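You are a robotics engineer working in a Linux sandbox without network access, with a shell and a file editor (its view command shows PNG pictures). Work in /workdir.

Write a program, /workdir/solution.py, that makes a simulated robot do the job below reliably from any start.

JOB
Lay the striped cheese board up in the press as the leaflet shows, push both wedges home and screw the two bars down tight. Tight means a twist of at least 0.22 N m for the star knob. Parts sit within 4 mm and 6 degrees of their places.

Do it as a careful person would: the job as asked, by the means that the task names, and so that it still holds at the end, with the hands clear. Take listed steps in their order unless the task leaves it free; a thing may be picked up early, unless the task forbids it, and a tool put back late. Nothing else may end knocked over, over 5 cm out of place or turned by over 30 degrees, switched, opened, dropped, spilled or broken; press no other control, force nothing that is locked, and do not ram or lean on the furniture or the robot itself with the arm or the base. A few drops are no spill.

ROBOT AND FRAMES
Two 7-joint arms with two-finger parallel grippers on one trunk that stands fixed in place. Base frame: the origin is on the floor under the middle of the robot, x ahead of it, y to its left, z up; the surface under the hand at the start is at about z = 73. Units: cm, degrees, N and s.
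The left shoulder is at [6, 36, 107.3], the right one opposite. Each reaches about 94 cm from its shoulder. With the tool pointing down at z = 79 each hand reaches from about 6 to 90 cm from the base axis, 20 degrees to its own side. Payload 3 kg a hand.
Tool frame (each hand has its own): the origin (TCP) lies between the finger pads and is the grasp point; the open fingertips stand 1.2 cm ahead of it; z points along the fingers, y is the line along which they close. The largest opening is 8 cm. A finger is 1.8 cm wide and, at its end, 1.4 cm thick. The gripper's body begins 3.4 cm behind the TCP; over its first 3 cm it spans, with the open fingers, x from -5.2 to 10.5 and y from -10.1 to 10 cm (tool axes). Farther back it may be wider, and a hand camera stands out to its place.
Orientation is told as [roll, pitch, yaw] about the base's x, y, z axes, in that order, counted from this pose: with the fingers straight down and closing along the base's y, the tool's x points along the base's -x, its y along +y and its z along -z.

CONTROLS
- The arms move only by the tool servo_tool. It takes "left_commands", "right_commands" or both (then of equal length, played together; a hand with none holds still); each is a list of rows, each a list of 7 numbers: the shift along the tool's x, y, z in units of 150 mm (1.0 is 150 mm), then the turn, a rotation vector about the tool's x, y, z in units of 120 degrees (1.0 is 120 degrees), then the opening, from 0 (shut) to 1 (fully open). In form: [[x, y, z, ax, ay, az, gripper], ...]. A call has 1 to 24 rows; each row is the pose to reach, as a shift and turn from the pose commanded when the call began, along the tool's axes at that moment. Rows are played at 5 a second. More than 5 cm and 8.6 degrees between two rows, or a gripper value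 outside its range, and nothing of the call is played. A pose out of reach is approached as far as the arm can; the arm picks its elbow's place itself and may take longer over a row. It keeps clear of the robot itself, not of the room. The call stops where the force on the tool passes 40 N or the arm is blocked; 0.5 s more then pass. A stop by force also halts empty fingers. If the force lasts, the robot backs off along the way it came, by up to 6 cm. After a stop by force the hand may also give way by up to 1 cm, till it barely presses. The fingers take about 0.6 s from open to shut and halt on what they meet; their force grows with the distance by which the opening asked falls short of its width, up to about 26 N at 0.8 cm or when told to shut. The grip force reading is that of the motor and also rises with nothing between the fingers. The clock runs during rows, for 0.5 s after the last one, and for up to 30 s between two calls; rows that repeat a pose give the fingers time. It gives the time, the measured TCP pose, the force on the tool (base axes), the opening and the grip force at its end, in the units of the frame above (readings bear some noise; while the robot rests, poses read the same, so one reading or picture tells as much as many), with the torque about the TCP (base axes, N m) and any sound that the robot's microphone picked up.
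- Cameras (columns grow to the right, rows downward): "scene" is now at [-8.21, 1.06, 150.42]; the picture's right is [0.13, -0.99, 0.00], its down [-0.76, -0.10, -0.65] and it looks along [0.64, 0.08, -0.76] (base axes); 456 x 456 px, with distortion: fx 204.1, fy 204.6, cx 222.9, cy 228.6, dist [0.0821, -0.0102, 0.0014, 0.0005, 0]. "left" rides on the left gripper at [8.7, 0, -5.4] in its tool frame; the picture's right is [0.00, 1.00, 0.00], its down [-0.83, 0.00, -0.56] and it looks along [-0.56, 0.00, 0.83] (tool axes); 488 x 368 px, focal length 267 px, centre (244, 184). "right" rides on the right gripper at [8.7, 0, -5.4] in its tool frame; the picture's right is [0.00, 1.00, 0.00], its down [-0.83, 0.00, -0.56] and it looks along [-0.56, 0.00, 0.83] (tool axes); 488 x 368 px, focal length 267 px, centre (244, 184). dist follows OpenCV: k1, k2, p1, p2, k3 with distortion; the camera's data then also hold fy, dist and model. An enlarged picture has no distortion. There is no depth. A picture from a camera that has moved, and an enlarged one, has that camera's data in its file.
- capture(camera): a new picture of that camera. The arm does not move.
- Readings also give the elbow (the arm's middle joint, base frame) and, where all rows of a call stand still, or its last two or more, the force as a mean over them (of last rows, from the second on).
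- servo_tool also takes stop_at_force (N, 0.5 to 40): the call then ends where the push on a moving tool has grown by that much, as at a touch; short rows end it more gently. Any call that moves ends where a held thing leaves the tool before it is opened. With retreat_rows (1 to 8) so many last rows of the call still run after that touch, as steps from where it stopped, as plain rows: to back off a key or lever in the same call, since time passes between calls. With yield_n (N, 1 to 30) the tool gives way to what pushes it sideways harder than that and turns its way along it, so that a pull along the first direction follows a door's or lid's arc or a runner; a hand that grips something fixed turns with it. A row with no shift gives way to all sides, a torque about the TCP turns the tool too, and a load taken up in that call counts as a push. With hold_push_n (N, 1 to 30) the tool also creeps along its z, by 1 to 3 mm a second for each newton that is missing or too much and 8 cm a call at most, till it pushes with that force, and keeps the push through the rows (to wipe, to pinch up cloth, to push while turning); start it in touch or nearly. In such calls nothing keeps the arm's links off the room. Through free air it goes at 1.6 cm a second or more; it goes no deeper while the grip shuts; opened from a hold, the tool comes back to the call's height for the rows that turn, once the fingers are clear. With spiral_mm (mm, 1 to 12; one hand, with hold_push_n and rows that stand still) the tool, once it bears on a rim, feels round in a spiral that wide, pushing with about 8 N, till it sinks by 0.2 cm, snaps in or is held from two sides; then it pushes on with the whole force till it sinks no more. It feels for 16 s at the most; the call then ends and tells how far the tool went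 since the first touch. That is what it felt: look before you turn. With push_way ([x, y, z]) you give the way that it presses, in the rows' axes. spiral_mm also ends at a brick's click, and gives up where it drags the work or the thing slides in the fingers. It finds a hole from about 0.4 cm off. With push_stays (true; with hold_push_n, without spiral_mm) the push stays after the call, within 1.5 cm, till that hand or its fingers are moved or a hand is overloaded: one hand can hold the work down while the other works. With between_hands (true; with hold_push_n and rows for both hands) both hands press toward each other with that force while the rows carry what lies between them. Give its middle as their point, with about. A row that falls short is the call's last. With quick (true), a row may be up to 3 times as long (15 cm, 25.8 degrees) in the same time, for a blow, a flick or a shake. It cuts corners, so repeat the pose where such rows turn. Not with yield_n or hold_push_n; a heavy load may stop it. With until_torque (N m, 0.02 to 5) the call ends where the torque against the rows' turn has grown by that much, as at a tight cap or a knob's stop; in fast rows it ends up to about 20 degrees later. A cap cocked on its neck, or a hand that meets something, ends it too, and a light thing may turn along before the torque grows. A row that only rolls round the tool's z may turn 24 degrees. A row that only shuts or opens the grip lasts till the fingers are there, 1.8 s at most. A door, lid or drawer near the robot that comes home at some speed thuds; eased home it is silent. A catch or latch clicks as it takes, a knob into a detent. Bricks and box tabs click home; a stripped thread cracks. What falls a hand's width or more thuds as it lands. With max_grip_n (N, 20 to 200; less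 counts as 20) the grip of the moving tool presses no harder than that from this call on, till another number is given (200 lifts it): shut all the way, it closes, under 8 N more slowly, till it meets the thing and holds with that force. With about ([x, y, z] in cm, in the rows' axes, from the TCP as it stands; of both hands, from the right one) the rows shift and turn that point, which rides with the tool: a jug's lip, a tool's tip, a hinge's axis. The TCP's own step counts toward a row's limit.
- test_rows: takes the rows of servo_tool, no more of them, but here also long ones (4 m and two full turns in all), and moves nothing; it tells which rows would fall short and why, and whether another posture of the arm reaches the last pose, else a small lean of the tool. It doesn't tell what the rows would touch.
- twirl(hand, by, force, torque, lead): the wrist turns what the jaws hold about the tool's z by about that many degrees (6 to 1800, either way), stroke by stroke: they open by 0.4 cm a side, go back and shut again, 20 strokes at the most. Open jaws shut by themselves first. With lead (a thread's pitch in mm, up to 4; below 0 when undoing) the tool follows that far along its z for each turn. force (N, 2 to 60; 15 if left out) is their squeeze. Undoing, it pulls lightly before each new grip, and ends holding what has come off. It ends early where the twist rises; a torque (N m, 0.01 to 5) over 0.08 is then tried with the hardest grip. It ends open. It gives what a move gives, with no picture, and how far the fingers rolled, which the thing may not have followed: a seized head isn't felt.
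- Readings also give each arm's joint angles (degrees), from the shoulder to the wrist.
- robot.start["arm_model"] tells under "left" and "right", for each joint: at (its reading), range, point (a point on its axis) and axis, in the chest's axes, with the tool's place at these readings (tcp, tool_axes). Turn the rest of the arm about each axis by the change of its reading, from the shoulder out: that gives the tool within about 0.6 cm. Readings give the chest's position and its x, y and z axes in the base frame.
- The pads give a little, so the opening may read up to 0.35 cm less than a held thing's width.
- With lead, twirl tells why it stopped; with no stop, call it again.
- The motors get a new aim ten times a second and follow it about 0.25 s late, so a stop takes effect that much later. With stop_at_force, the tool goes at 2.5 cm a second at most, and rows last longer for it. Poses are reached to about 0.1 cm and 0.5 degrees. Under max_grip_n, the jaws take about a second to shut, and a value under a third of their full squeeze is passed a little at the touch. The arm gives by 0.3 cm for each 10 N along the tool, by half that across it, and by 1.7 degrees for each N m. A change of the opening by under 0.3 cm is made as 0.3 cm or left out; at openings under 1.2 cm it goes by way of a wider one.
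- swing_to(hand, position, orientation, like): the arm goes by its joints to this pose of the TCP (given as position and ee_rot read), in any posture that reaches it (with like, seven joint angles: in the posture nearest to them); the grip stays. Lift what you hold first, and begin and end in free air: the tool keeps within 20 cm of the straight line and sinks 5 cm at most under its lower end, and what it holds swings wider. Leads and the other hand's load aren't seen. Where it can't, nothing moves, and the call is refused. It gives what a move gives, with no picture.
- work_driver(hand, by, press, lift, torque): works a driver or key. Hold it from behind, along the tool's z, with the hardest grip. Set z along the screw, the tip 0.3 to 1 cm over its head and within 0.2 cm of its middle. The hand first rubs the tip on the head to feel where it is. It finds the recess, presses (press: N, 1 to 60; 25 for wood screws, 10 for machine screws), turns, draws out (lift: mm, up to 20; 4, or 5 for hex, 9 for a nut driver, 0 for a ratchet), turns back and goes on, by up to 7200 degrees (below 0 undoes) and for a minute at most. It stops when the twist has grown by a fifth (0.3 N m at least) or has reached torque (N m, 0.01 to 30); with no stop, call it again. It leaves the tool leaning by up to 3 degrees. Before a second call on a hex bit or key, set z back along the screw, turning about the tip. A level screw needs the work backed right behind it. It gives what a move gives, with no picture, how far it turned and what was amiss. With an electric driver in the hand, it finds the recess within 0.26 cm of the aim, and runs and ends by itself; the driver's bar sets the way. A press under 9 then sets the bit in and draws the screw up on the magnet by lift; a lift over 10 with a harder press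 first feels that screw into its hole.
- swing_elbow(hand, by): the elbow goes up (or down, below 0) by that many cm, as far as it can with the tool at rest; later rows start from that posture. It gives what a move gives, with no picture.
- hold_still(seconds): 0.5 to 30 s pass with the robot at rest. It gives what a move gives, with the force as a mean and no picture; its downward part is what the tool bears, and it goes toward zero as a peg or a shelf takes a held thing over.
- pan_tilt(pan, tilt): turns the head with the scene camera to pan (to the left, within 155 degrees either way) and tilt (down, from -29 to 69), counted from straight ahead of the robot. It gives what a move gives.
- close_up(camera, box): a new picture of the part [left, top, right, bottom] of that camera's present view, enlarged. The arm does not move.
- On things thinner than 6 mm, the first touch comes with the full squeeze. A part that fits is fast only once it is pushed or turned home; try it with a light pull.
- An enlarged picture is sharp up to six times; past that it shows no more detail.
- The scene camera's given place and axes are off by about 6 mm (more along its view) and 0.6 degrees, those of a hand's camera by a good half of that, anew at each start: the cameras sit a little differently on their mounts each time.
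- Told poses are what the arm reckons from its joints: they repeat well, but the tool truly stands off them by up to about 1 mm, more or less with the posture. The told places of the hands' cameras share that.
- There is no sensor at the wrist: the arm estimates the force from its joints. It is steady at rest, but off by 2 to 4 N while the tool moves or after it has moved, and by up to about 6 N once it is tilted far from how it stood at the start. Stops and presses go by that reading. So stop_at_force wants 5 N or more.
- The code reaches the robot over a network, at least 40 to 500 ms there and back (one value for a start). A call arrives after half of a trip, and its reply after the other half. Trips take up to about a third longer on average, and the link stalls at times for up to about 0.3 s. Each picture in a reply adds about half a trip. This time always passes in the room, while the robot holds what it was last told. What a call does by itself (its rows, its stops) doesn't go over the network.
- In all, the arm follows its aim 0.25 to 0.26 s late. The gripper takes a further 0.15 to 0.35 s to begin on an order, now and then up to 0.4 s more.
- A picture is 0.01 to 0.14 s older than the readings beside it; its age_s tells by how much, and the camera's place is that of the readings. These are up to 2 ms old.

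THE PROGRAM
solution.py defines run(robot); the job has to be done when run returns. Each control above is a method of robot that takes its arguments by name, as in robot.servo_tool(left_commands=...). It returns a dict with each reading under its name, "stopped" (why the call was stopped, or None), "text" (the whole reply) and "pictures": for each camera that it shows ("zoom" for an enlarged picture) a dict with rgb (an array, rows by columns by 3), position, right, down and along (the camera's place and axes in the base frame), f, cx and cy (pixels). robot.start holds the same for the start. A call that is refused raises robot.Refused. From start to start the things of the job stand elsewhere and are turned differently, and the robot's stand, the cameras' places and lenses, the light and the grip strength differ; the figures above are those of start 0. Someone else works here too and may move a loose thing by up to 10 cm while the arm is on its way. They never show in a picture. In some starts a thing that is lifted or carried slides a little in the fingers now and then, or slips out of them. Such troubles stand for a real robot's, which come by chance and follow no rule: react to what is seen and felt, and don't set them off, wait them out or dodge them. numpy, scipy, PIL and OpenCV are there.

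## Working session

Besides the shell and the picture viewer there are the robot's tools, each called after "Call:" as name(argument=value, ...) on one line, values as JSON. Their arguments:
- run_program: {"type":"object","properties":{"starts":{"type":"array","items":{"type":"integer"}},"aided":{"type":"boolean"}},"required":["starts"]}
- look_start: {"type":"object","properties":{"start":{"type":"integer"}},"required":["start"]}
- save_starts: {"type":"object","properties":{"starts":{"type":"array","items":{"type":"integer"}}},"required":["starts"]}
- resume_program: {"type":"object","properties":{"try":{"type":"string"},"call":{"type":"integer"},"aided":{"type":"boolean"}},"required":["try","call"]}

Start 0 reads:
t: 0.0
left_position: [61.64, 31.88, 108.32]
left_ee_rot: [0.0, 0.0, 0.0]
left_force: [-0.2, -0.2, 0.1]
left_ft_torque: [0.03, -0.03, 0.0]
left_gripper_width: 8.0
left_grip_force: 0.0
left_joint angles: [4.4, 1.3, -0.2, 115.1, 0.0, 63.6, 4.3]
left_elbow: [14.89, 35.32, 138.71]
right_position: [56.24, -19.08, 106.02]
right_ee_rot: [0.0, 0.0, 0.0]
right_force: [0.0, 0.0, 0.1]
right_ft_torque: [0.0, 0.01, 0.0]
right_gripper_width: 8.0
right_grip_force: 0.0
right_joint angles: [12.2, -2.4, 6.4, 123.0, 0.3, 59.4, 18.4]
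right_elbow: [12.6, -33.6, 139.2]
chest position: [-0.01, 0.0, 107.29]
chest axes: [[1.0, 0.0004, 0.0], [-0.0004, 1.0, 0.0], [0.0, 0.0, 1.0]]
head pan, tilt: [7.4, 49.7]
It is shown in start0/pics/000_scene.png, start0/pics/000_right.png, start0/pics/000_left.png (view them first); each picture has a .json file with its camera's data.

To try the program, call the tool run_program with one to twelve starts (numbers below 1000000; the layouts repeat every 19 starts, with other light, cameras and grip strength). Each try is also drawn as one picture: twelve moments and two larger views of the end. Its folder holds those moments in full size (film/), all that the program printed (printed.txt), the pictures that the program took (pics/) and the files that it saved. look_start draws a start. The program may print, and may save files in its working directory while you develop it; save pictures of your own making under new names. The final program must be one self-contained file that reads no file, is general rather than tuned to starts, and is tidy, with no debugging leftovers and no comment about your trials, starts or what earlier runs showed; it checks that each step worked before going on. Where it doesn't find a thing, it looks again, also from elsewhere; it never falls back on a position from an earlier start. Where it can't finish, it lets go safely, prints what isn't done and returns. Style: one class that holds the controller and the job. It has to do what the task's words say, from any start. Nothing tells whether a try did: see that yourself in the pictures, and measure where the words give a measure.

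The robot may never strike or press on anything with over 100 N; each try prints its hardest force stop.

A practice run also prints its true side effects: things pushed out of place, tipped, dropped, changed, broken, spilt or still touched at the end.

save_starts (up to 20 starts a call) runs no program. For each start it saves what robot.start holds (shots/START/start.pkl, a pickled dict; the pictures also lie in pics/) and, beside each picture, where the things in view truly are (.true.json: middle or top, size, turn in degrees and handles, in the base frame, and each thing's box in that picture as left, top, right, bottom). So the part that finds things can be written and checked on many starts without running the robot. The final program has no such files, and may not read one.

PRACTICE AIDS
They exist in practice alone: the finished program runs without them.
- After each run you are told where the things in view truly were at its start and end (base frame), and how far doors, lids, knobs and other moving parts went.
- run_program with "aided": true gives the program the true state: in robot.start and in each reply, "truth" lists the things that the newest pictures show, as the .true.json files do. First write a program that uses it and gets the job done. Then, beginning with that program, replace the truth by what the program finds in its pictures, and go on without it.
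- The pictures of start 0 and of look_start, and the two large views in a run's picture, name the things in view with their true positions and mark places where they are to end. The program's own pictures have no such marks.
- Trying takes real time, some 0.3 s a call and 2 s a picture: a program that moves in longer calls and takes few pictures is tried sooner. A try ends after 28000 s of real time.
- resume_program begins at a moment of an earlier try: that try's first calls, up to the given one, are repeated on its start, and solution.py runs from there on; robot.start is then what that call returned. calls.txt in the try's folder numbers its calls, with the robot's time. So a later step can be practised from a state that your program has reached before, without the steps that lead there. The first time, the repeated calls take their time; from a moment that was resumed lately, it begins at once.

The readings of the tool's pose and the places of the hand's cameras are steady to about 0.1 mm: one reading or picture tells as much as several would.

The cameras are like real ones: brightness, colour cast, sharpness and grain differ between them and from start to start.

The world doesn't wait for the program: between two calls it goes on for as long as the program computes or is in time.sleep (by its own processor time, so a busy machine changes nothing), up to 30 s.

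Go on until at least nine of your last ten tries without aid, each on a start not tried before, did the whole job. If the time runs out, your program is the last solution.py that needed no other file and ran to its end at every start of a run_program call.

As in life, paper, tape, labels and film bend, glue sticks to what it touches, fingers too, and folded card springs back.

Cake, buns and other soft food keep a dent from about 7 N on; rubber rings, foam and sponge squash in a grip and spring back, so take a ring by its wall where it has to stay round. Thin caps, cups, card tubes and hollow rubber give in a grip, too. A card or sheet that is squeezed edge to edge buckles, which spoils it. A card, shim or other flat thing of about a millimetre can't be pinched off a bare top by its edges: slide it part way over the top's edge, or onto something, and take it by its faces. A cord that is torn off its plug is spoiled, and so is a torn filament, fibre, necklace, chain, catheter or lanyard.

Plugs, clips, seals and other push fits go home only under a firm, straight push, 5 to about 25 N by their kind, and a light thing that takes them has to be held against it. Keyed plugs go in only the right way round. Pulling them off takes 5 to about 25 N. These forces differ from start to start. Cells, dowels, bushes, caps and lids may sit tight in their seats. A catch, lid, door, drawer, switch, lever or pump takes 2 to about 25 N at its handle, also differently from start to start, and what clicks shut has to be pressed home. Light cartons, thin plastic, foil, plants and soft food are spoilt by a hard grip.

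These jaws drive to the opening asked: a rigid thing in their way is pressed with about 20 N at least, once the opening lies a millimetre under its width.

```bash
cd /workdir; ls -laR . | head -50; cat start0/pics/*.json; nproc; python3 -V
```

```text
.:
total 16
drwxr-xr-x  4 agent agent 4096 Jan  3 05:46 .
drwxr-xr-x 22 root  root  4096 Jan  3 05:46 ..
drwxr-xr-x  2 agent agent 4096 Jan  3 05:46 pics
drwxr-xr-x  3 agent agent 4096 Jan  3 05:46 start0

./pics:
total 8
drwxr-xr-x 2 agent agent 4096 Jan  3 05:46 .
drwxr-xr-x 4 agent agent 4096 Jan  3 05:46 ..

./start0:
total 12
drwxr-xr-x 3 agent agent 4096 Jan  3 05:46 .
drwxr-xr-x 4 agent agent 4096 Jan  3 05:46 ..
drwxr-xr-x 2 agent agent 4096 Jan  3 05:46 pics

./start0/pics:
total 736
drwxr-xr-x 2 agent agent   4096 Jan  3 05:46 .
drwxr-xr-x 3 agent agent   4096 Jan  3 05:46 ..
-rw-r--r-- 1 agent agent    194 Jan  1  1970 000_left.json
-rw-r--r-- 1 agent agent 216498 Jan  1  1970 000_left.png
-rw-r--r-- 1 agent agent    194 Jan  1  1970 000_right.json
-rw-r--r-- 1 agent agent 230232 Jan  1  1970 000_right.png
-rw-r--r-- 1 agent agent    273 Jan  1  1970 000_scene.json
-rw-r--r-- 1 agent agent 280404 Jan  1  1970 000_scene.png
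{"position": [53.07, 31.89, 113.73], "right": [-0.0011, 1.0, 0.0021], "down": [0.8263, -0.0003, 0.5633], "along": [0.5633, 0.0024, -0.8263], "f": 267.0, "cx": 244.0, "cy": 184.0, "age_s": 0.096}{"position": [47.5, -19.08, 111.34], "right": [-0.0005, 1.0, 0.0015], "down": [0.8264, -0.0004, 0.5631], "along": [0.5631, 0.0015, -0.8264], "f": 267.0, "cx": 244.0, "cy": 184.0, "age_s": 0.075}{"position": [-8.21, 1.06, 150.42], "right": [0.1296, -0.9916, 0.0], "down": [-0.7561, -0.0988, -0.6469], "along": [0.6415, 0.0838, -0.7626], "f": 204.1, "cx": 222.9, "cy": 228.6, "fy": 204.6, "dist": [0.0821, -0.0102, 0.0014, 0.0005, 0], "model": "radial", "age_s": 0.083}2
Python 3.13.15
```

View /workdir/start0/pics/000_scene.png

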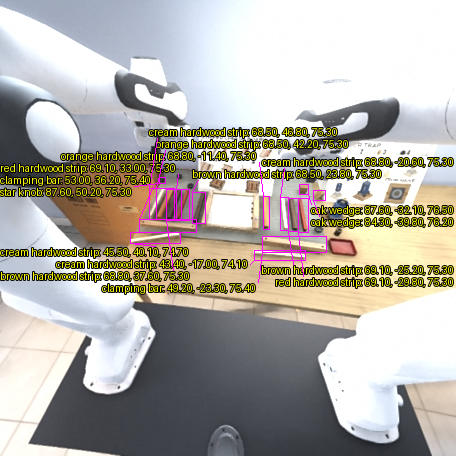

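View /workdir/start0/pics/000_right.png

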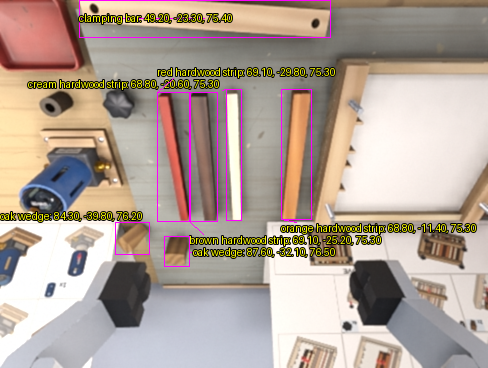

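View /workdir/start0/pics/000_left.png

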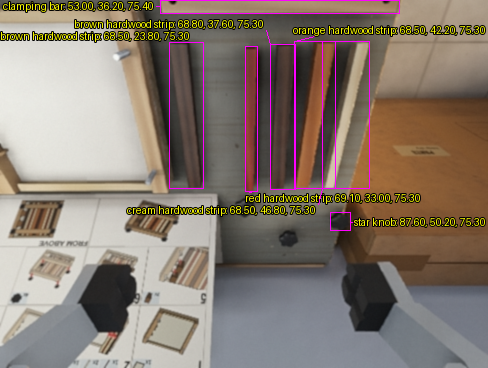

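Call:
save_starts(starts=[0,1,2,3,4,5,6,7,8,9,10,11,12,13,14,15,16,17,18])

```text
shots/0: start.pkl, pics/000_scene.true.json, pics/000_right.true.json, pics/000_left.true.json
shots/1: start.pkl, pics/000_scene.true.json, pics/000_right.true.json, pics/000_left.true.json
shots/2: start.pkl, pics/000_scene.true.json, pics/000_right.true.json, pics/000_left.true.json
shots/3: start.pkl, pics/000_scene.true.json, pics/000_right.true.json, pics/000_left.true.json
shots/4: start.pkl, pics/000_scene.true.json, pics/000_right.true.json, pics/000_left.true.json
shots/5: start.pkl, pics/000_scene.true.json, pics/000_right.true.json, pics/000_left.true.json
shots/6: start.pkl, pics/000_scene.true.json, pics/000_right.true.json, pics/000_left.true.json
shots/7: start.pkl, pics/000_scene.true.json, pics/000_right.true.json, pics/000_left.true.json
shots/8: start.pkl, pics/000_scene.true.json, pics/000_right.true.json, pics/000_left.true.json
shots/9: start.pkl, pics/000_scene.true.json, pics/000_right.true.json, pics/000_left.true.json
shots/10: start.pkl, pics/000_scene.true.json, pics/000_right.true.json, pics/000_left.true.json
shots/11: start.pkl, pics/000_scene.true.json, pics/000_right.true.json, pics/000_left.true.json
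shots/12: start.pkl, pics/000_scene.true.json, pics/000_right.true.json, pics/000_left.true.json
shots/13: start.pkl, pics/000_scene.true.json, pics/000_right.true.json, pics/000_left.true.json
shots/14: start.pkl, pics/000_scene.true.json, pics/000_right.true.json, pics/000_left.true.json
shots/15: start.pkl, pics/000_scene.true.json, pics/000_right.true.json, pics/000_left.true.json
shots/16: start.pkl, pics/000_scene.true.json, pics/000_right.true.json, pics/000_left.true.json
shots/17: start.pkl, pics/000_scene.true.json, pics/000_right.true.json, pics/000_left.true.json
shots/18: start.pkl, pics/000_scene.true.json, pics/000_right.true.json, pics/000_left.true.json
```

```bash
cd /workdir; ls -R shots/0; cat shots/0/pics/*scene*.true.json
```

```text
shots/0:
pics
start.pkl

shots/0/pics:
000_left.json
000_left.png
000_left.true.json
000_right.json
000_right.png
000_right.true.json
000_scene.json
000_scene.png
000_scene.true.json
{"time_s": 0.0, "things": [{"name": "brown hardwood strip", "centre": [68.5, 23.8, 75.3], "size": [2.2, 22.0, 2.2], "yaw": -91.0, "tilt": 0, "foot_top_z": [74.2, 76.4], "box": [192, 192, 205, 223]}, {"name": "cream hardwood strip", "centre": [68.8, -20.6, 75.3], "size": [1.4, 22.0, 2.2], "yaw": -89.0, "tilt": 0, "foot_top_z": [74.2, 76.4], "box": [280, 197, 288, 230]}, {"name": "red hardwood strip", "centre": [69.1, 33.0, 75.3], "size": [1.4, 22.0, 2.2], "yaw": -90.0, "tilt": 0, "foot_top_z": [74.2, 76.4], "box": [176, 189, 189, 220]}, {"name": "cream hardwood strip", "centre": [45.5, 40.1, 74.7], "size": [1.4, 22.0, 2.2], "yaw": -164.0, "tilt": 11, "foot_top_z": [73.0, 76.5], "box": [130, 232, 180, 243]}, {"name": "orange hardwood strip", "centre": [68.8, -11.4, 75.3], "size": [2.2, 22.0, 2.2], "yaw": -89.0, "tilt": 0, "foot_top_z": [74.2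, 76.4], "box": [263, 196, 269, 229]}, {"name": "brown hardwood strip", "centre": [69.1, -25.2, 75.3], "size": [2.2, 22.0, 2.2], "yaw": -90.0, "tilt": 0, "foot_top_z": [74.2, 76.4], "box": [288, 198, 298, 231]}, {"name": "orange hardwood strip", "centre": [68.5, 42.2, 75.3], "size": [2.2, 22.0, 2.2], "yaw": -91.0, "tilt": 0, "foot_top_z": [74.2, 76.4], "box": [156, 188, 174, 219]}, {"name": "cream hardwood strip", "centre": [43.4, -17.0, 74.1], "size": [1.4, 22.0, 2.2], "yaw": -179.0, "tilt": 0, "foot_top_z": [73.0, 75.2], "box": [254, 250, 305, 260]}, {"name": "red hardwood strip", "centre": [69.1, -29.8, 75.3], "size": [1.4, 22.0, 2.2], "yaw": -90.0, "tilt": 0, "foot_top_z": [74.2, 76.4], "box": [298, 198, 308, 232]}, {"name": "cream hardwood strip", "centre": [68.5, 46.8, 75.3], "size": [1.4, 22.0, 2.2], "yaw": -91.0, "tilt": 0, "foot_top_z": [74.2, 76.4], "box": [149, 188, 166, 219]}, {"name": "brown hardwood strip", "centre": [68.8, 37.6, 75.3], "size": [2.2, 22.0, 2.2], "yaw": -89.0, "tilt": 0, "foot_top_z": [74.2, 76.4], "box": [166, 189, 181, 220]}, {"name": "oak wedge", "centre": [87.6, -32.1, 76.5], "size": [3.1, 3.6, 4.6], "yaw": -4.0, "tilt": 0, "foot_top_z": [74.2, 78.8], "box": [299, 184, 308, 194]}, {"name": "oak wedge", "centre": [84.3, -39.8, 76.2], "size": [3.1, 3.6, 4.6], "yaw": 40.0, "tilt": 28, "foot_top_z": [73.1, 79.4], "box": [313, 190, 325, 200]}, {"name": "clamping bar", "centre": [53.0, 36.2, 75.4], "size": [27.2, 2.6, 2.4], "yaw": -90.0, "tilt": 0, "foot_top_z": [74.2, 76.6], "box": [139, 219, 196, 232]}, {"name": "clamping bar", "centre": [49.2, -23.3, 75.4], "size": [27.2, 2.6, 2.4], "yaw": -93.0, "tilt": 0, "foot_top_z": [74.2, 76.6], "box": [262, 236, 326, 252]}, {"name": "star knob", "centre": [87.6, 50.2, 75.3], "size": [3.6, 3.6, 2.3],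 "yaw": -138.0, "tilt": 0, "foot_top_z": [74.2, 76.5], "box": [159, 177, 165, 183]}]}
```

```bash
cd /workdir; cat > dump.py <<'E'
import json,sys,glob
for s in map(int,sys.argv[1:]):
    seen={}
    for c in ['scene','left','right']:
        d=json.load(open(f'shots/{s}/pics/000_{c}.true.json'))
        for t in d['things']:
            seen[(t['name'],tuple(t.get('centre',t.get('top',[]))))]=t
    print('start',s)
    for k in sorted(seen):
        t=dict(seen[k]); t.pop('box'); print('  ',*t.values())
E
python3 dump.py 0 1 2 3
python3 -c "
import pickle
d=pickle.load(open('shots/0/start.pkl','rb'))
for k,v in d.items():
    if k!='pictures': print(k,v)
print({k:v for k,v in d['pictures']['scene'].items() if k!='rgb'})
"
python3 -c "
from PIL import Image
ims=[Image.open(f'shots/{s}/pics/000_scene.png').crop((100,110,380,290)).resize((560,360),Image.LANCZOS) for s in range(12)]
W=Image.new('RGB',(560*3,360*4))
for i,m in enumerate(ims): W.paste(m,(i%3*560,i//3*360))
W.save('m.png')
"
```

```text
start 0
stopped None
text t: 0.0
left_position: [61.64, 31.88, 108.32]
left_ee_rot: [0.0, 0.0, 0.0]
left_force: [-0.2, -0.2, 0.1]
left_ft_torque: [0.03, -0.03, 0.0]
left_gripper_width: 8.0
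left_grip_force: 0.0
left_joint angles: [4.4, 1.3, -0.2, 115.1, 0.0, 63.6, 4.3]
left_elbow: [14.89, 35.32, 138.71]
right_position: [56.24, -19.08, 106.02]
right_ee_rot: [0.0, 0.0, 0.0]
right_force: [0.0, 0.0, 0.1]
right_ft_torque: [0.0, 0.01, 0.0]
right_gripper_width: 8.0
right_grip_force: 0.0
right_joint angles: [12.2, -2.4, 6.4, 123.0, 0.3, 59.4, 18.4]
right_elbow: [12.6, -33.6, 139.2]
chest position: [-0.01, 0.0, 107.29]
chest axes: [[1.0, 0.0004, 0.0], [-0.0004, 1.0, 0.0], [0.0, 0.0, 1.0]]
head pan, tilt: [7.4, 49.7]
t 0.0
left_position [61.64, 31.88, 108.32]
left_ee_rot [0.0, 0.0, 0.0]
left_force [-0.2, -0.2, 0.1]
left_ft_torque [0.03, -0.03, 0.0]
left_gripper_width 8.0
left_grip_force 0.0
left_joint angles [4.4, 1.3, -0.2, 115.1, 0.0, 63.6, 4.3]
left_elbow [14.89, 35.32, 138.71]
right_position [56.24, -19.08, 106.02]
right_ee_rot [0.0, 0.0, 0.0]
right_force [0.0, 0.0, 0.1]
right_ft_torque [0.0, 0.01, 0.0]
right_gripper_width 8.0
right_grip_force 0.0
right_joint angles [12.2, -2.4, 6.4, 123.0, 0.3, 59.4, 18.4]
right_elbow [12.6, -33.6, 139.2]
chest position [-0.01, 0.0, 107.29]
chest axes [[1.0, 0.0004, 0.0], [-0.0004, 1.0, 0.0], [0.0, 0.0, 1.0]]
head pan, tilt [7.4, 49.7]
arm_model {'left': {'at': [4.43, 1.29, -0.17, 115.12, 0.0, 63.59, 4.27], 'range': [[-164.0, 164.0], [-99.0, 99.0], [-164.0, 164.0], [6.0, 174.0], [-164.0, 164.0], [-33.0, 179.0], [-209.0, 119.0]], 'point': [[6.0, 36.0, 0.0], [6.0, 36.0, 0.0], [6.71, 35.94, 31.59], [14.93, 35.33, 31.41], [52.89, 32.5, 21.72], [52.89, 32.5, 21.72], [61.67, 31.85, 11.02]], 'axis': [[0.0, 0.0, -1.0], [0.0773, 0.997, 0.0], [-0.0224, 0.0017, -0.9997], [0.0744, 0.9972, 0.0001], [-0.8932, 0.0666, 0.4448], [0.0744, 0.9972, 0.0001], [-0.0001, -0.0001, 1.0]], 'slides': [False, False, False, False, False, False, False], 'tcp':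 [61.67, 31.85, 1.02], 'tool_axes': [[-1.0, 0.0, -0.0001], [0.0, 1.0, 0.0001], [0.0001, 0.0001, -1.0]]}, 'right': {'at': [12.16, -2.35, 6.37, 123.0, 0.3, 59.35, 18.4], 'range': [[-164.0, 164.0], [-99.0, 99.0], [-164.0, 164.0], [6.0, 174.0], [-164.0, 164.0], [-33.0, 179.0], [-209.0, 119.0]], 'point': [[6.0, -36.0, 0.0], [6.0, -36.0, 0.0], [4.73, -36.27, 31.57], [12.55, -33.65, 31.91], [47.87, -21.87, 19.42], [47.87, -21.87, 19.42], [56.22, -19.1, 8.72]], 'axis': [[0.0, 0.0, 1.0], [-0.2107, 0.9776, 0.0], [-0.0401, -0.0086, 0.9992], [-0.3178, 0.9482, -0.0046], [0.8163, 0.2711, -0.51], [-0.3152, 0.949, -0.0001], [-0.0003, -0.0001, -1.0]], 'slides': [False, False, False, False, False, False, False], 'tcp': [56.22, -19.1, -1.28], 'tool_axes': [[-1.0, 0.0004, 0.0003], [0.0004, 1.0, -0.0001], [-0.0003, -0.0001, -1.0]]}}
{'position': array([ -8.21,   1.06, 150.42]), 'right': array([ 0.1296, -0.9916,  0.    ]), 'down': array([-0.7561, -0.0988, -0.6469]), 'along': array([ 0.6415,  0.0838, -0.7626]), 'f': 204.1, 'cx': 222.9, 'cy': 228.6, 'fy': 204.6, 'dist': array([ 0.0821, -0.0102,  0.0014,  0.0005,  0.    ]), 'model': 'radial', 'age_s': 0.083}Traceback (most recent call last):
  File "/workdir/dump.py", line 10, in <module>
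    t=dict(seen[k]); t.pop('box'); print('  ',*t.values())
                     ~~~~~^^^^^^^
KeyError: 'box'
```

View /workdir/m.png

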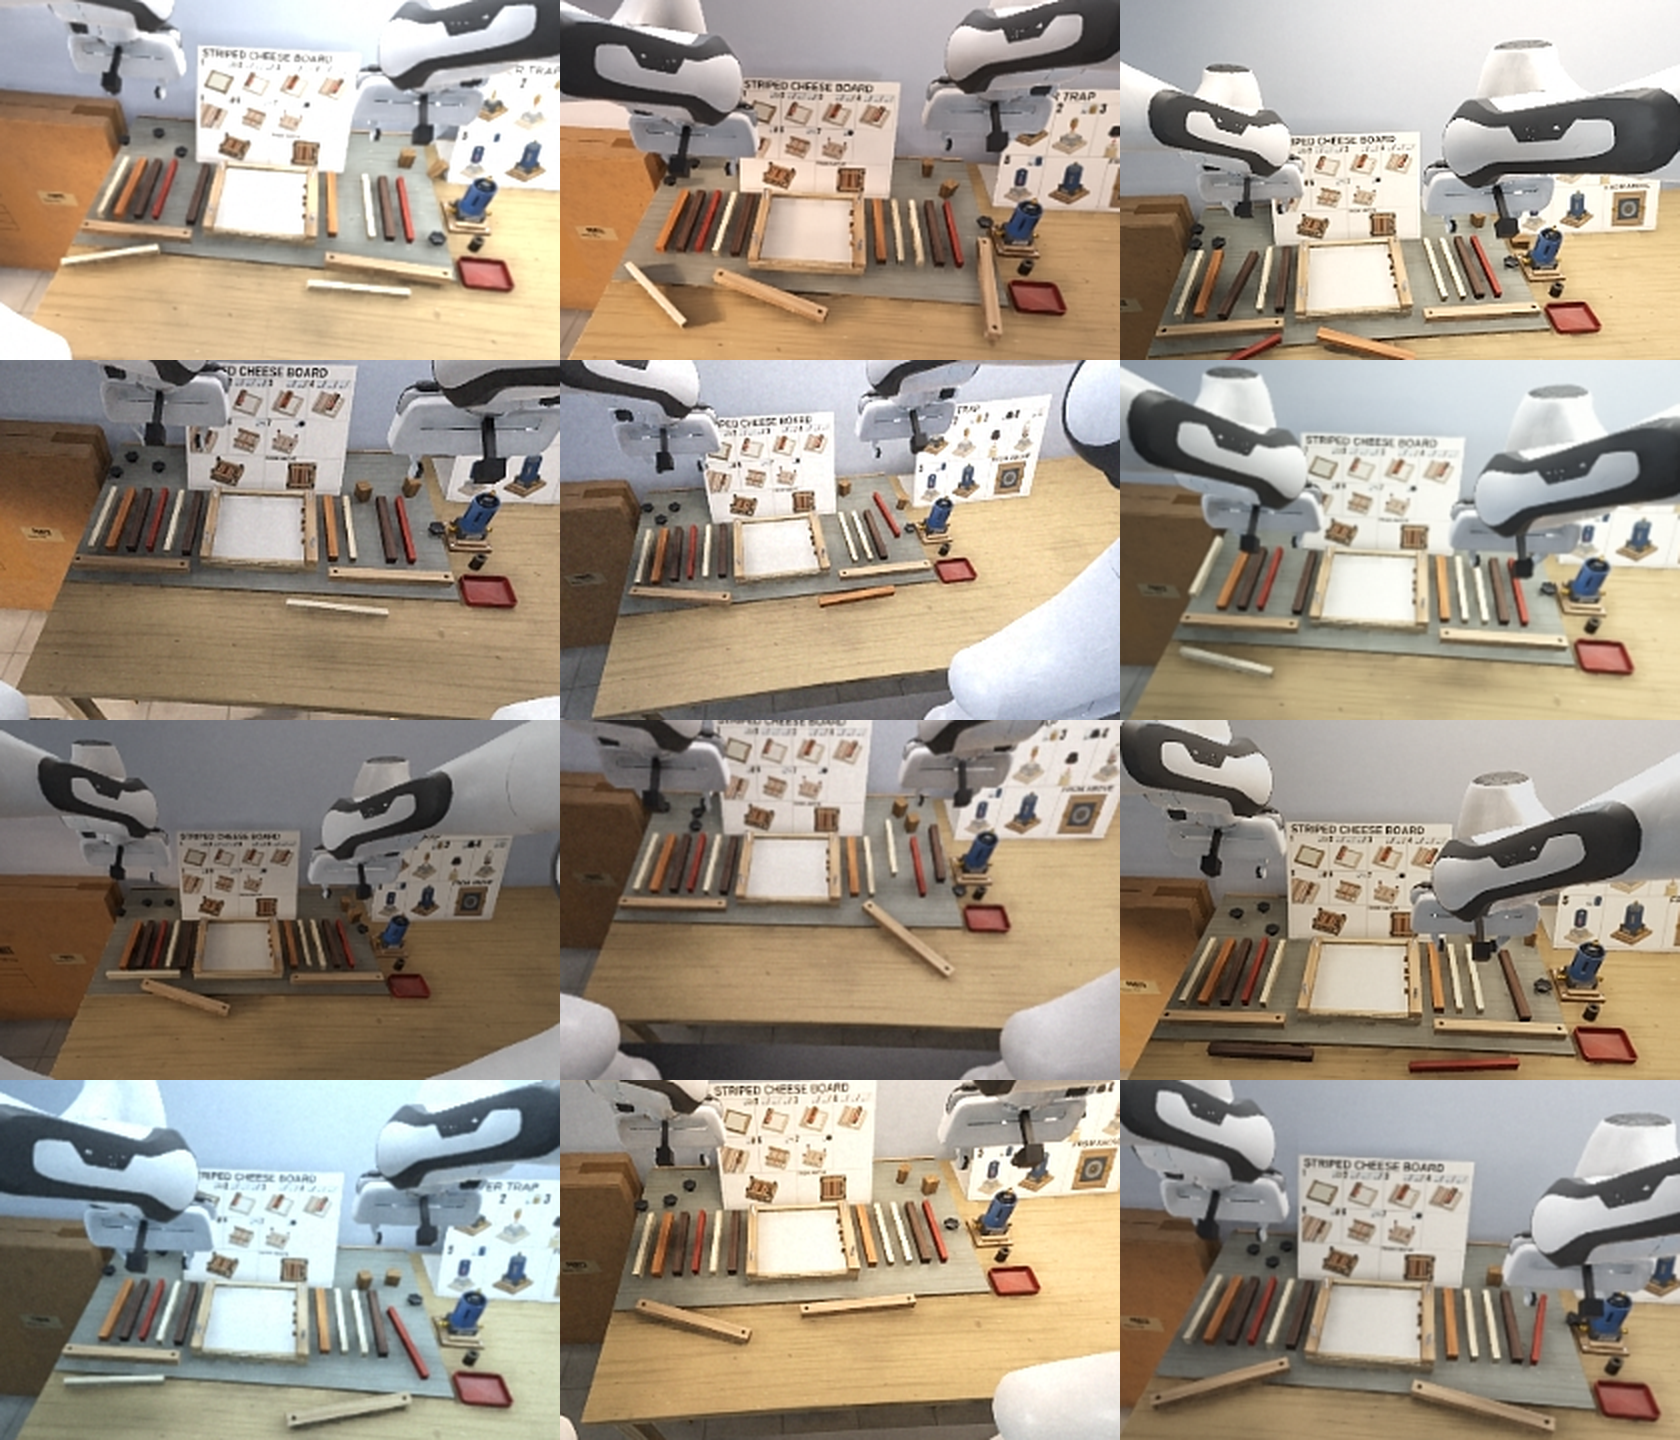

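```bash
cd /workdir; sed -i "s/t.pop('box')/t.pop('box',0)/" dump.py; python3 dump.py 0 1 2 3
cat > solution.py <<'E'
def run(robot):
    r = robot.close_up(camera='scene', box=[192,125,286,200])
    print(r['text']); print({k:(v.shape if k=='rgb' else v) for k,v in r['pictures']['zoom'].items()})
    r = robot.close_up(camera='scene', box=[195,130,240,165])
    r = robot.close_up(camera='scene', box=[235,130,280,165])
    r = robot.close_up(camera='scene', box=[195,155,240,195])
    r = robot.close_up(camera='scene', box=[230,155,275,195])
    r = robot.close_up(camera='scene', box=[192,180,272,240])
    r = robot.close_up(camera='scene', box=[120,160,230,260])
    r = robot.close_up(camera='scene', box=[250,160,370,270])
    r = robot.close_up(camera='right', box=[300,50,488,230])
    print(r['text']); print({k:(v.shape if k=='rgb' else v) for k,v in r['pictures']['zoom'].items()})
    r = robot.close_up(camera='right', box=[100,200,200,280])
    r = robot.close_up(camera='left', box=[0,190,220,368])
E
```

```text
start 0
   brown hardwood strip [68.5, 23.8, 75.3] [2.2, 22.0, 2.2] -91.0 0 [74.2, 76.4]
   brown hardwood strip [68.8, 37.6, 75.3] [2.2, 22.0, 2.2] -89.0 0 [74.2, 76.4]
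   brown hardwood strip [69.1, -25.2, 75.3] [2.2, 22.0, 2.2] -90.0 0 [74.2, 76.4]
   clamping bar [49.2, -23.3, 75.4] [27.2, 2.6, 2.4] -93.0 0 [74.2, 76.6]
   clamping bar [53.0, 36.2, 75.4] [27.2, 2.6, 2.4] -90.0 0 [74.2, 76.6]
   cream hardwood strip [43.4, -17.0, 74.1] [1.4, 22.0, 2.2] -179.0 0 [73.0, 75.2]
   cream hardwood strip [45.5, 40.1, 74.7] [1.4, 22.0, 2.2] -164.0 11 [73.0, 76.5]
   cream hardwood strip [68.5, 46.8, 75.3] [1.4, 22.0, 2.2] -91.0 0 [74.2, 76.4]
   cream hardwood strip [68.8, -20.6, 75.3] [1.4, 22.0, 2.2] -89.0 0 [74.2, 76.4]
   oak wedge [84.3, -39.8, 76.2] [3.1, 3.6, 4.6] 40.0 28 [73.1, 79.4]
   oak wedge [87.6, -32.1, 76.5] [3.1, 3.6, 4.6] -4.0 0 [74.2, 78.8]
   orange hardwood strip [68.5, 42.2, 75.3] [2.2, 22.0, 2.2] -91.0 0 [74.2, 76.4]
   orange hardwood strip [68.8, -11.4, 75.3] [2.2, 22.0, 2.2] -89.0 0 [74.2, 76.4]
   red hardwood strip [69.1, -29.8, 75.3] [1.4, 22.0, 2.2] -90.0 0 [74.2, 76.4]
   red hardwood strip [69.1, 33.0, 75.3] [1.4, 22.0, 2.2] -90.0 0 [74.2, 76.4]
   star knob [87.6, 50.2, 75.3] [3.6, 3.6, 2.3] -138.0 0 [74.2, 76.5]
start 1
   brown hardwood strip [68.5, 23.8, 75.3] [2.2, 22.0, 2.2] -91.0 0 [74.2, 76.4]
   brown hardwood strip [68.8, 37.6, 75.3] [2.2, 22.0, 2.2] -89.0 0 [74.2, 76.4]
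   brown hardwood strip [69.1, -25.2, 75.3] [2.2, 22.0, 2.2] -90.0 0 [74.2, 76.4]
   clamping bar [46.4, 13.9, 75.1] [27.2, 2.6, 2.4] 72.0 9 [73.0, 77.1]
   clamping bar [53.1, -34.9, 75.4] [27.2, 2.6, 2.4] 173.0 0 [74.2, 76.6]
   cream hardwood strip [44.8, 39.2, 74.9] [1.4, 22.0, 2.2] 140.0 6 [73.0, 76.8]
   cream hardwood strip [68.5, 28.4, 75.3] [1.4, 22.0, 2.2] -91.0 0 [74.2, 76.4]
   cream hardwood strip [68.8, -20.6, 75.3] [1.4, 22.0, 2.2] -89.0 0 [74.2, 76.4]
   cream hardwood strip [68.8, -16.0, 75.3] [1.4, 22.0, 2.2] -89.0 0 [74.2, 76.4]
   oak wedge [84.7, -30.9, 76.5] [3.1, 3.6, 4.6] -138.0 0 [74.2, 78.8]
   oak wedge [94.4, -26.0, 76.5] [3.1, 3.6, 4.6] 87.0 0 [74.2, 78.8]
   orange hardwood strip [68.5, 42.2, 75.3] [2.2, 22.0, 2.2] -91.0 0 [74.2, 76.4]
   orange hardwood strip [68.8, -11.4, 75.3] [2.2, 22.0, 2.2] -89.0 0 [74.2, 76.4]
   red hardwood strip [69.1, -29.8, 75.3] [1.4, 22.0, 2.2] -90.0 0 [74.2, 76.4]
   red hardwood strip [69.1, 33.0, 75.3] [1.4, 22.0, 2.2] -90.0 0 [74.2, 76.4]
   star knob [92.5, 43.4, 75.3] [3.6, 3.6, 2.3] 87.0 0 [74.2, 76.5]
start 2
   brown hardwood strip [67.5, 24.7, 75.3] [2.2, 22.0, 2.2] 77.0 0 [74.2, 76.4]
   brown hardwood strip [68.5, 13.8, 75.3] [2.2, 22.0, 2.2] -91.0 0 [74.2, 76.4]
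   brown hardwood strip [69.1, -35.2, 75.3] [2.2, 22.0, 2.2] -90.0 0 [74.2, 76.4]
   clamping bar [53.0, -33.8, 75.4] [27.2, 2.6, 2.4] -90.0 0 [74.2, 76.6]
   clamping bar [53.0, 26.2, 75.4] [27.2, 2.6, 2.4] -90.0 0 [74.2, 76.6]
   cream hardwood strip [68.5, 18.4, 75.3] [1.4, 22.0, 2.2] -91.0 0 [74.2, 76.4]
   cream hardwood strip [68.5, 36.8, 75.3] [1.4, 22.0, 2.2] -91.0 0 [74.2, 76.4]
   cream hardwood strip [68.8, -30.6, 75.3] [1.4, 22.0, 2.2] -89.0 0 [74.2, 76.4]
   cream hardwood strip [68.8, -26.0, 75.3] [1.4, 22.0, 2.2] -89.0 0 [74.2, 76.4]
   oak wedge [78.7, -53.0, 74.2] [3.1, 3.6, 4.6] -96.0 81 [72.3, 76.1]
   oak wedge [87.1, -42.7, 76.5] [3.1, 3.6, 4.6] 108.0 0 [74.2, 78.8]
   orange hardwood strip [46.2, -5.7, 74.9] [2.2, 22.0, 2.2] -20.0 10 [73.0, 76.8]
   orange hardwood strip [68.5, 32.2, 75.3] [2.2, 22.0, 2.2] -91.0 0 [74.2, 76.4]
   red hardwood strip [44.8, 23.0, 74.8] [1.4, 22.0, 2.2] -154.0 8 [73.0, 76.6]
   red hardwood strip [69.1, -39.8, 75.3] [1.4, 22.0, 2.2] -90.0 0 [74.2, 76.4]
   star knob [83.0, 39.2, 75.3] [3.6, 3.6, 2.3] 72.0 0 [74.2, 76.5]
start 3
   brown hardwood strip [68.5, 18.8, 75.3] [2.2, 22.0, 2.2] -91.0 0 [74.2, 76.4]
   brown hardwood strip [68.8, 32.6, 75.3] [2.2, 22.0, 2.2] -89.0 0 [74.2, 76.4]
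   brown hardwood strip [69.1, -30.2, 75.3] [2.2, 22.0, 2.2] -90.0 0 [74.2, 76.4]
   clamping bar [53.0, -28.8, 75.4] [27.2, 2.6, 2.4] -90.0 0 [74.2, 76.6]
   clamping bar [53.0, 31.2, 75.4] [27.2, 2.6, 2.4] -90.0 0 [74.2, 76.6]
   cream hardwood strip [44.2, -16.6, 74.1] [1.4, 22.0, 2.2] -4.0 0 [73.0, 75.2]
   cream hardwood strip [68.5, 23.4, 75.3] [1.4, 22.0, 2.2] -91.0 0 [74.2, 76.4]
   cream hardwood strip [68.5, 41.8, 75.3] [1.4, 22.0, 2.2] -91.0 0 [74.2, 76.4]
   cream hardwood strip [68.8, -21.0, 75.3] [1.4, 22.0, 2.2] -89.0 0 [74.2, 76.4]
   oak wedge [81.1, -25.3, 76.5] [3.1, 3.6, 4.6] 112.0 0 [74.2, 78.8]
   oak wedge [84.0, -38.4, 76.5] [3.1, 3.6, 4.6] -79.0 0 [74.2, 78.8]
   orange hardwood strip [68.5, 37.2, 75.3] [2.2, 22.0, 2.2] -91.0 0 [74.2, 76.4]
   orange hardwood strip [68.8, -16.4, 75.3] [2.2, 22.0, 2.2] -89.0 0 [74.2, 76.4]
   red hardwood strip [69.1, -34.8, 75.3] [1.4, 22.0, 2.2] -90.0 0 [74.2, 76.4]
   red hardwood strip [69.1, 28.0, 75.3] [1.4, 22.0, 2.2] -90.0 0 [74.2, 76.4]
   star knob [93.7, 40.3, 75.3] [3.6, 3.6, 2.3] -53.0 0 [74.2, 76.5]
```

Call:
run_program(starts=[0], aided=true)

```text
start 0: the program ran to its end; ended at 2 s after 11 calls; force stops 0; side effects: none; picture: runs/002_start0/film.png
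truly, at the start (base frame, cm): brown hardwood strip middle [68.5, 23.8, 75.3], turned -91.0 degrees; cream hardwood strip middle [68.8, -20.6, 75.3], turned -89.0 degrees; red hardwood strip middle [69.1, 33.0, 75.3], turned -90.0 degrees; cream hardwood strip middle [45.5, 40.1, 74.7], turned -164.0 degrees; orange hardwood strip middle [68.8, -11.4, 75.3], turned -89.0 degrees; brown hardwood strip middle [69.1, -25.2, 75.3], turned -90.0 degrees; orange hardwood strip middle [68.5, 42.2, 75.3], turned -91.0 degrees; cream hardwood strip middle [43.4, -17.0, 74.1], turned -179.0 degrees; red hardwood strip middle [69.1, -29.8, 75.3], turned -90.0 degrees; cream hardwood strip middle [68.5, 46.8, 75.3], turned -91.0 degrees; brown hardwood strip middle [68.8, 37.6, 75.3], turned -89.0 degrees; oak wedge middle [87.6, -32.1, 76.5], turned -4.0 degrees; oak wedge middle [84.3, -39.8, 76.2], turned 40.0 degrees; clamping bar middle [53.0, 36.2, 75.4], turned -90.0 degrees; clamping bar middle [49.2, -23.3, 75.4], turned -93.0 degrees; star knob middle [87.6, 50.2, 75.3], turned -138.0 degrees
truly, at the end (base frame, cm): brown hardwood strip middle [68.5, 23.8, 75.3], turned -91.0 degrees; cream hardwood strip middle [68.8, -20.6, 75.3], turned -89.0 degrees; red hardwood strip middle [69.1, 33.0, 75.3], turned -90.0 degrees; cream hardwood strip middle [45.5, 40.1, 74.7], turned -164.0 degrees; orange hardwood strip middle [68.8, -11.4, 75.3], turned -89.0 degrees; brown hardwood strip middle [69.1, -25.2, 75.3], turned -90.0 degrees; orange hardwood strip middle [68.5, 42.2, 75.3], turned -91.0 degrees; cream hardwood strip middle [43.4, -17.0, 74.1], turned -179.0 degrees; red hardwood strip middle [69.1, -29.8, 75.3], turned -90.0 degrees; cream hardwood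 strip middle [68.5, 46.8, 75.3], turned -91.0 degrees; brown hardwood strip middle [68.8, 37.6, 75.3], turned -89.0 degrees; oak wedge middle [87.6, -32.1, 76.5], turned -4.0 degrees; oak wedge middle [84.3, -39.8, 76.2], turned 40.0 degrees; clamping bar middle [53.0, 36.2, 75.4], turned -90.0 degrees; clamping bar middle [49.2, -23.3, 75.4], turned -93.0 degrees; star knob middle [87.6, 50.2, 75.3], turned -138.0 degrees
4.89 times; it has an f, cx and cy of its own
{'position': array([ -8.21,   1.07, 150.42]), 'right': array([ 0.1292, -0.9916,  0.    ]), 'down': array([-0.7562, -0.0985, -0.6469]), 'along': array([ 0.6415,  0.0836, -0.7626]), 'f': 997.3, 'cx': 150.5, 'cy': 545.0, 'age_s': 0.073, 'rgb': (456, 456, 3)}
2.04 times; it has an f, cx and cy of its own
{'position': array([ 47.48, -19.1 , 111.34]), 'right': array([-5.0e-04,  1.0e+00,  1.6e-03]), 'down': array([ 8.263e-01, -4.000e-04,  5.632e-01]), 'along': array([ 0.5632,  0.0015, -0.8263]), 'f': 545.8, 'cx': -10.8, 'cy': 274.0, 'age_s': 0.097, 'rgb': (368, 488, 3)}
```

```bash
cd /workdir; ls -R runs/002_start0 | head -70; cat > mont.py <<'E'
import sys
from PIL import Image
# mont.py cols scale files...
cols=int(sys.argv[1]); sc=float(sys.argv[2]); ims=[Image.open(f).convert('RGB') for f in sys.argv[3:]]
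ims=[m.resize((int(m.width*sc),int(m.height*sc)),Image.LANCZOS) for m in ims]
w=max(m.width for m in ims);h=max(m.height for m in ims)
W=Image.new('RGB',(w*cols,h*((len(ims)+cols-1)//cols)))
for i,m in enumerate(ims): W.paste(m,(i%cols*w,i//cols*h))
W.save('m.png')
E
python3 mont.py 3 1.1 runs/002_start0/pics/00[1-9]_zoom.png
```

```text
runs/002_start0:
calls.txt
film
film.png
pics
printed.txt
solution.py

runs/002_start0/film:
00_0s.png
01_0s.png
02_0s.png
03_0s.png
04_0s.png
05_0s.png
06_2s.png
07_2s.png
08_2s.png
09_2s.png
10_2s.png
11_2s.png

runs/002_start0/pics:
000_left.json
000_left.png
000_right.json
000_right.png
000_scene.json
000_scene.png
001_zoom.json
001_zoom.png
002_zoom.json
002_zoom.png
003_zoom.json
003_zoom.png
004_zoom.json
004_zoom.png
005_zoom.json
005_zoom.png
006_zoom.json
006_zoom.png
007_zoom.json
007_zoom.png
008_zoom.json
008_zoom.png
009_zoom.json
009_zoom.png
010_zoom.json
010_zoom.png
011_zoom.json
011_zoom.png
```

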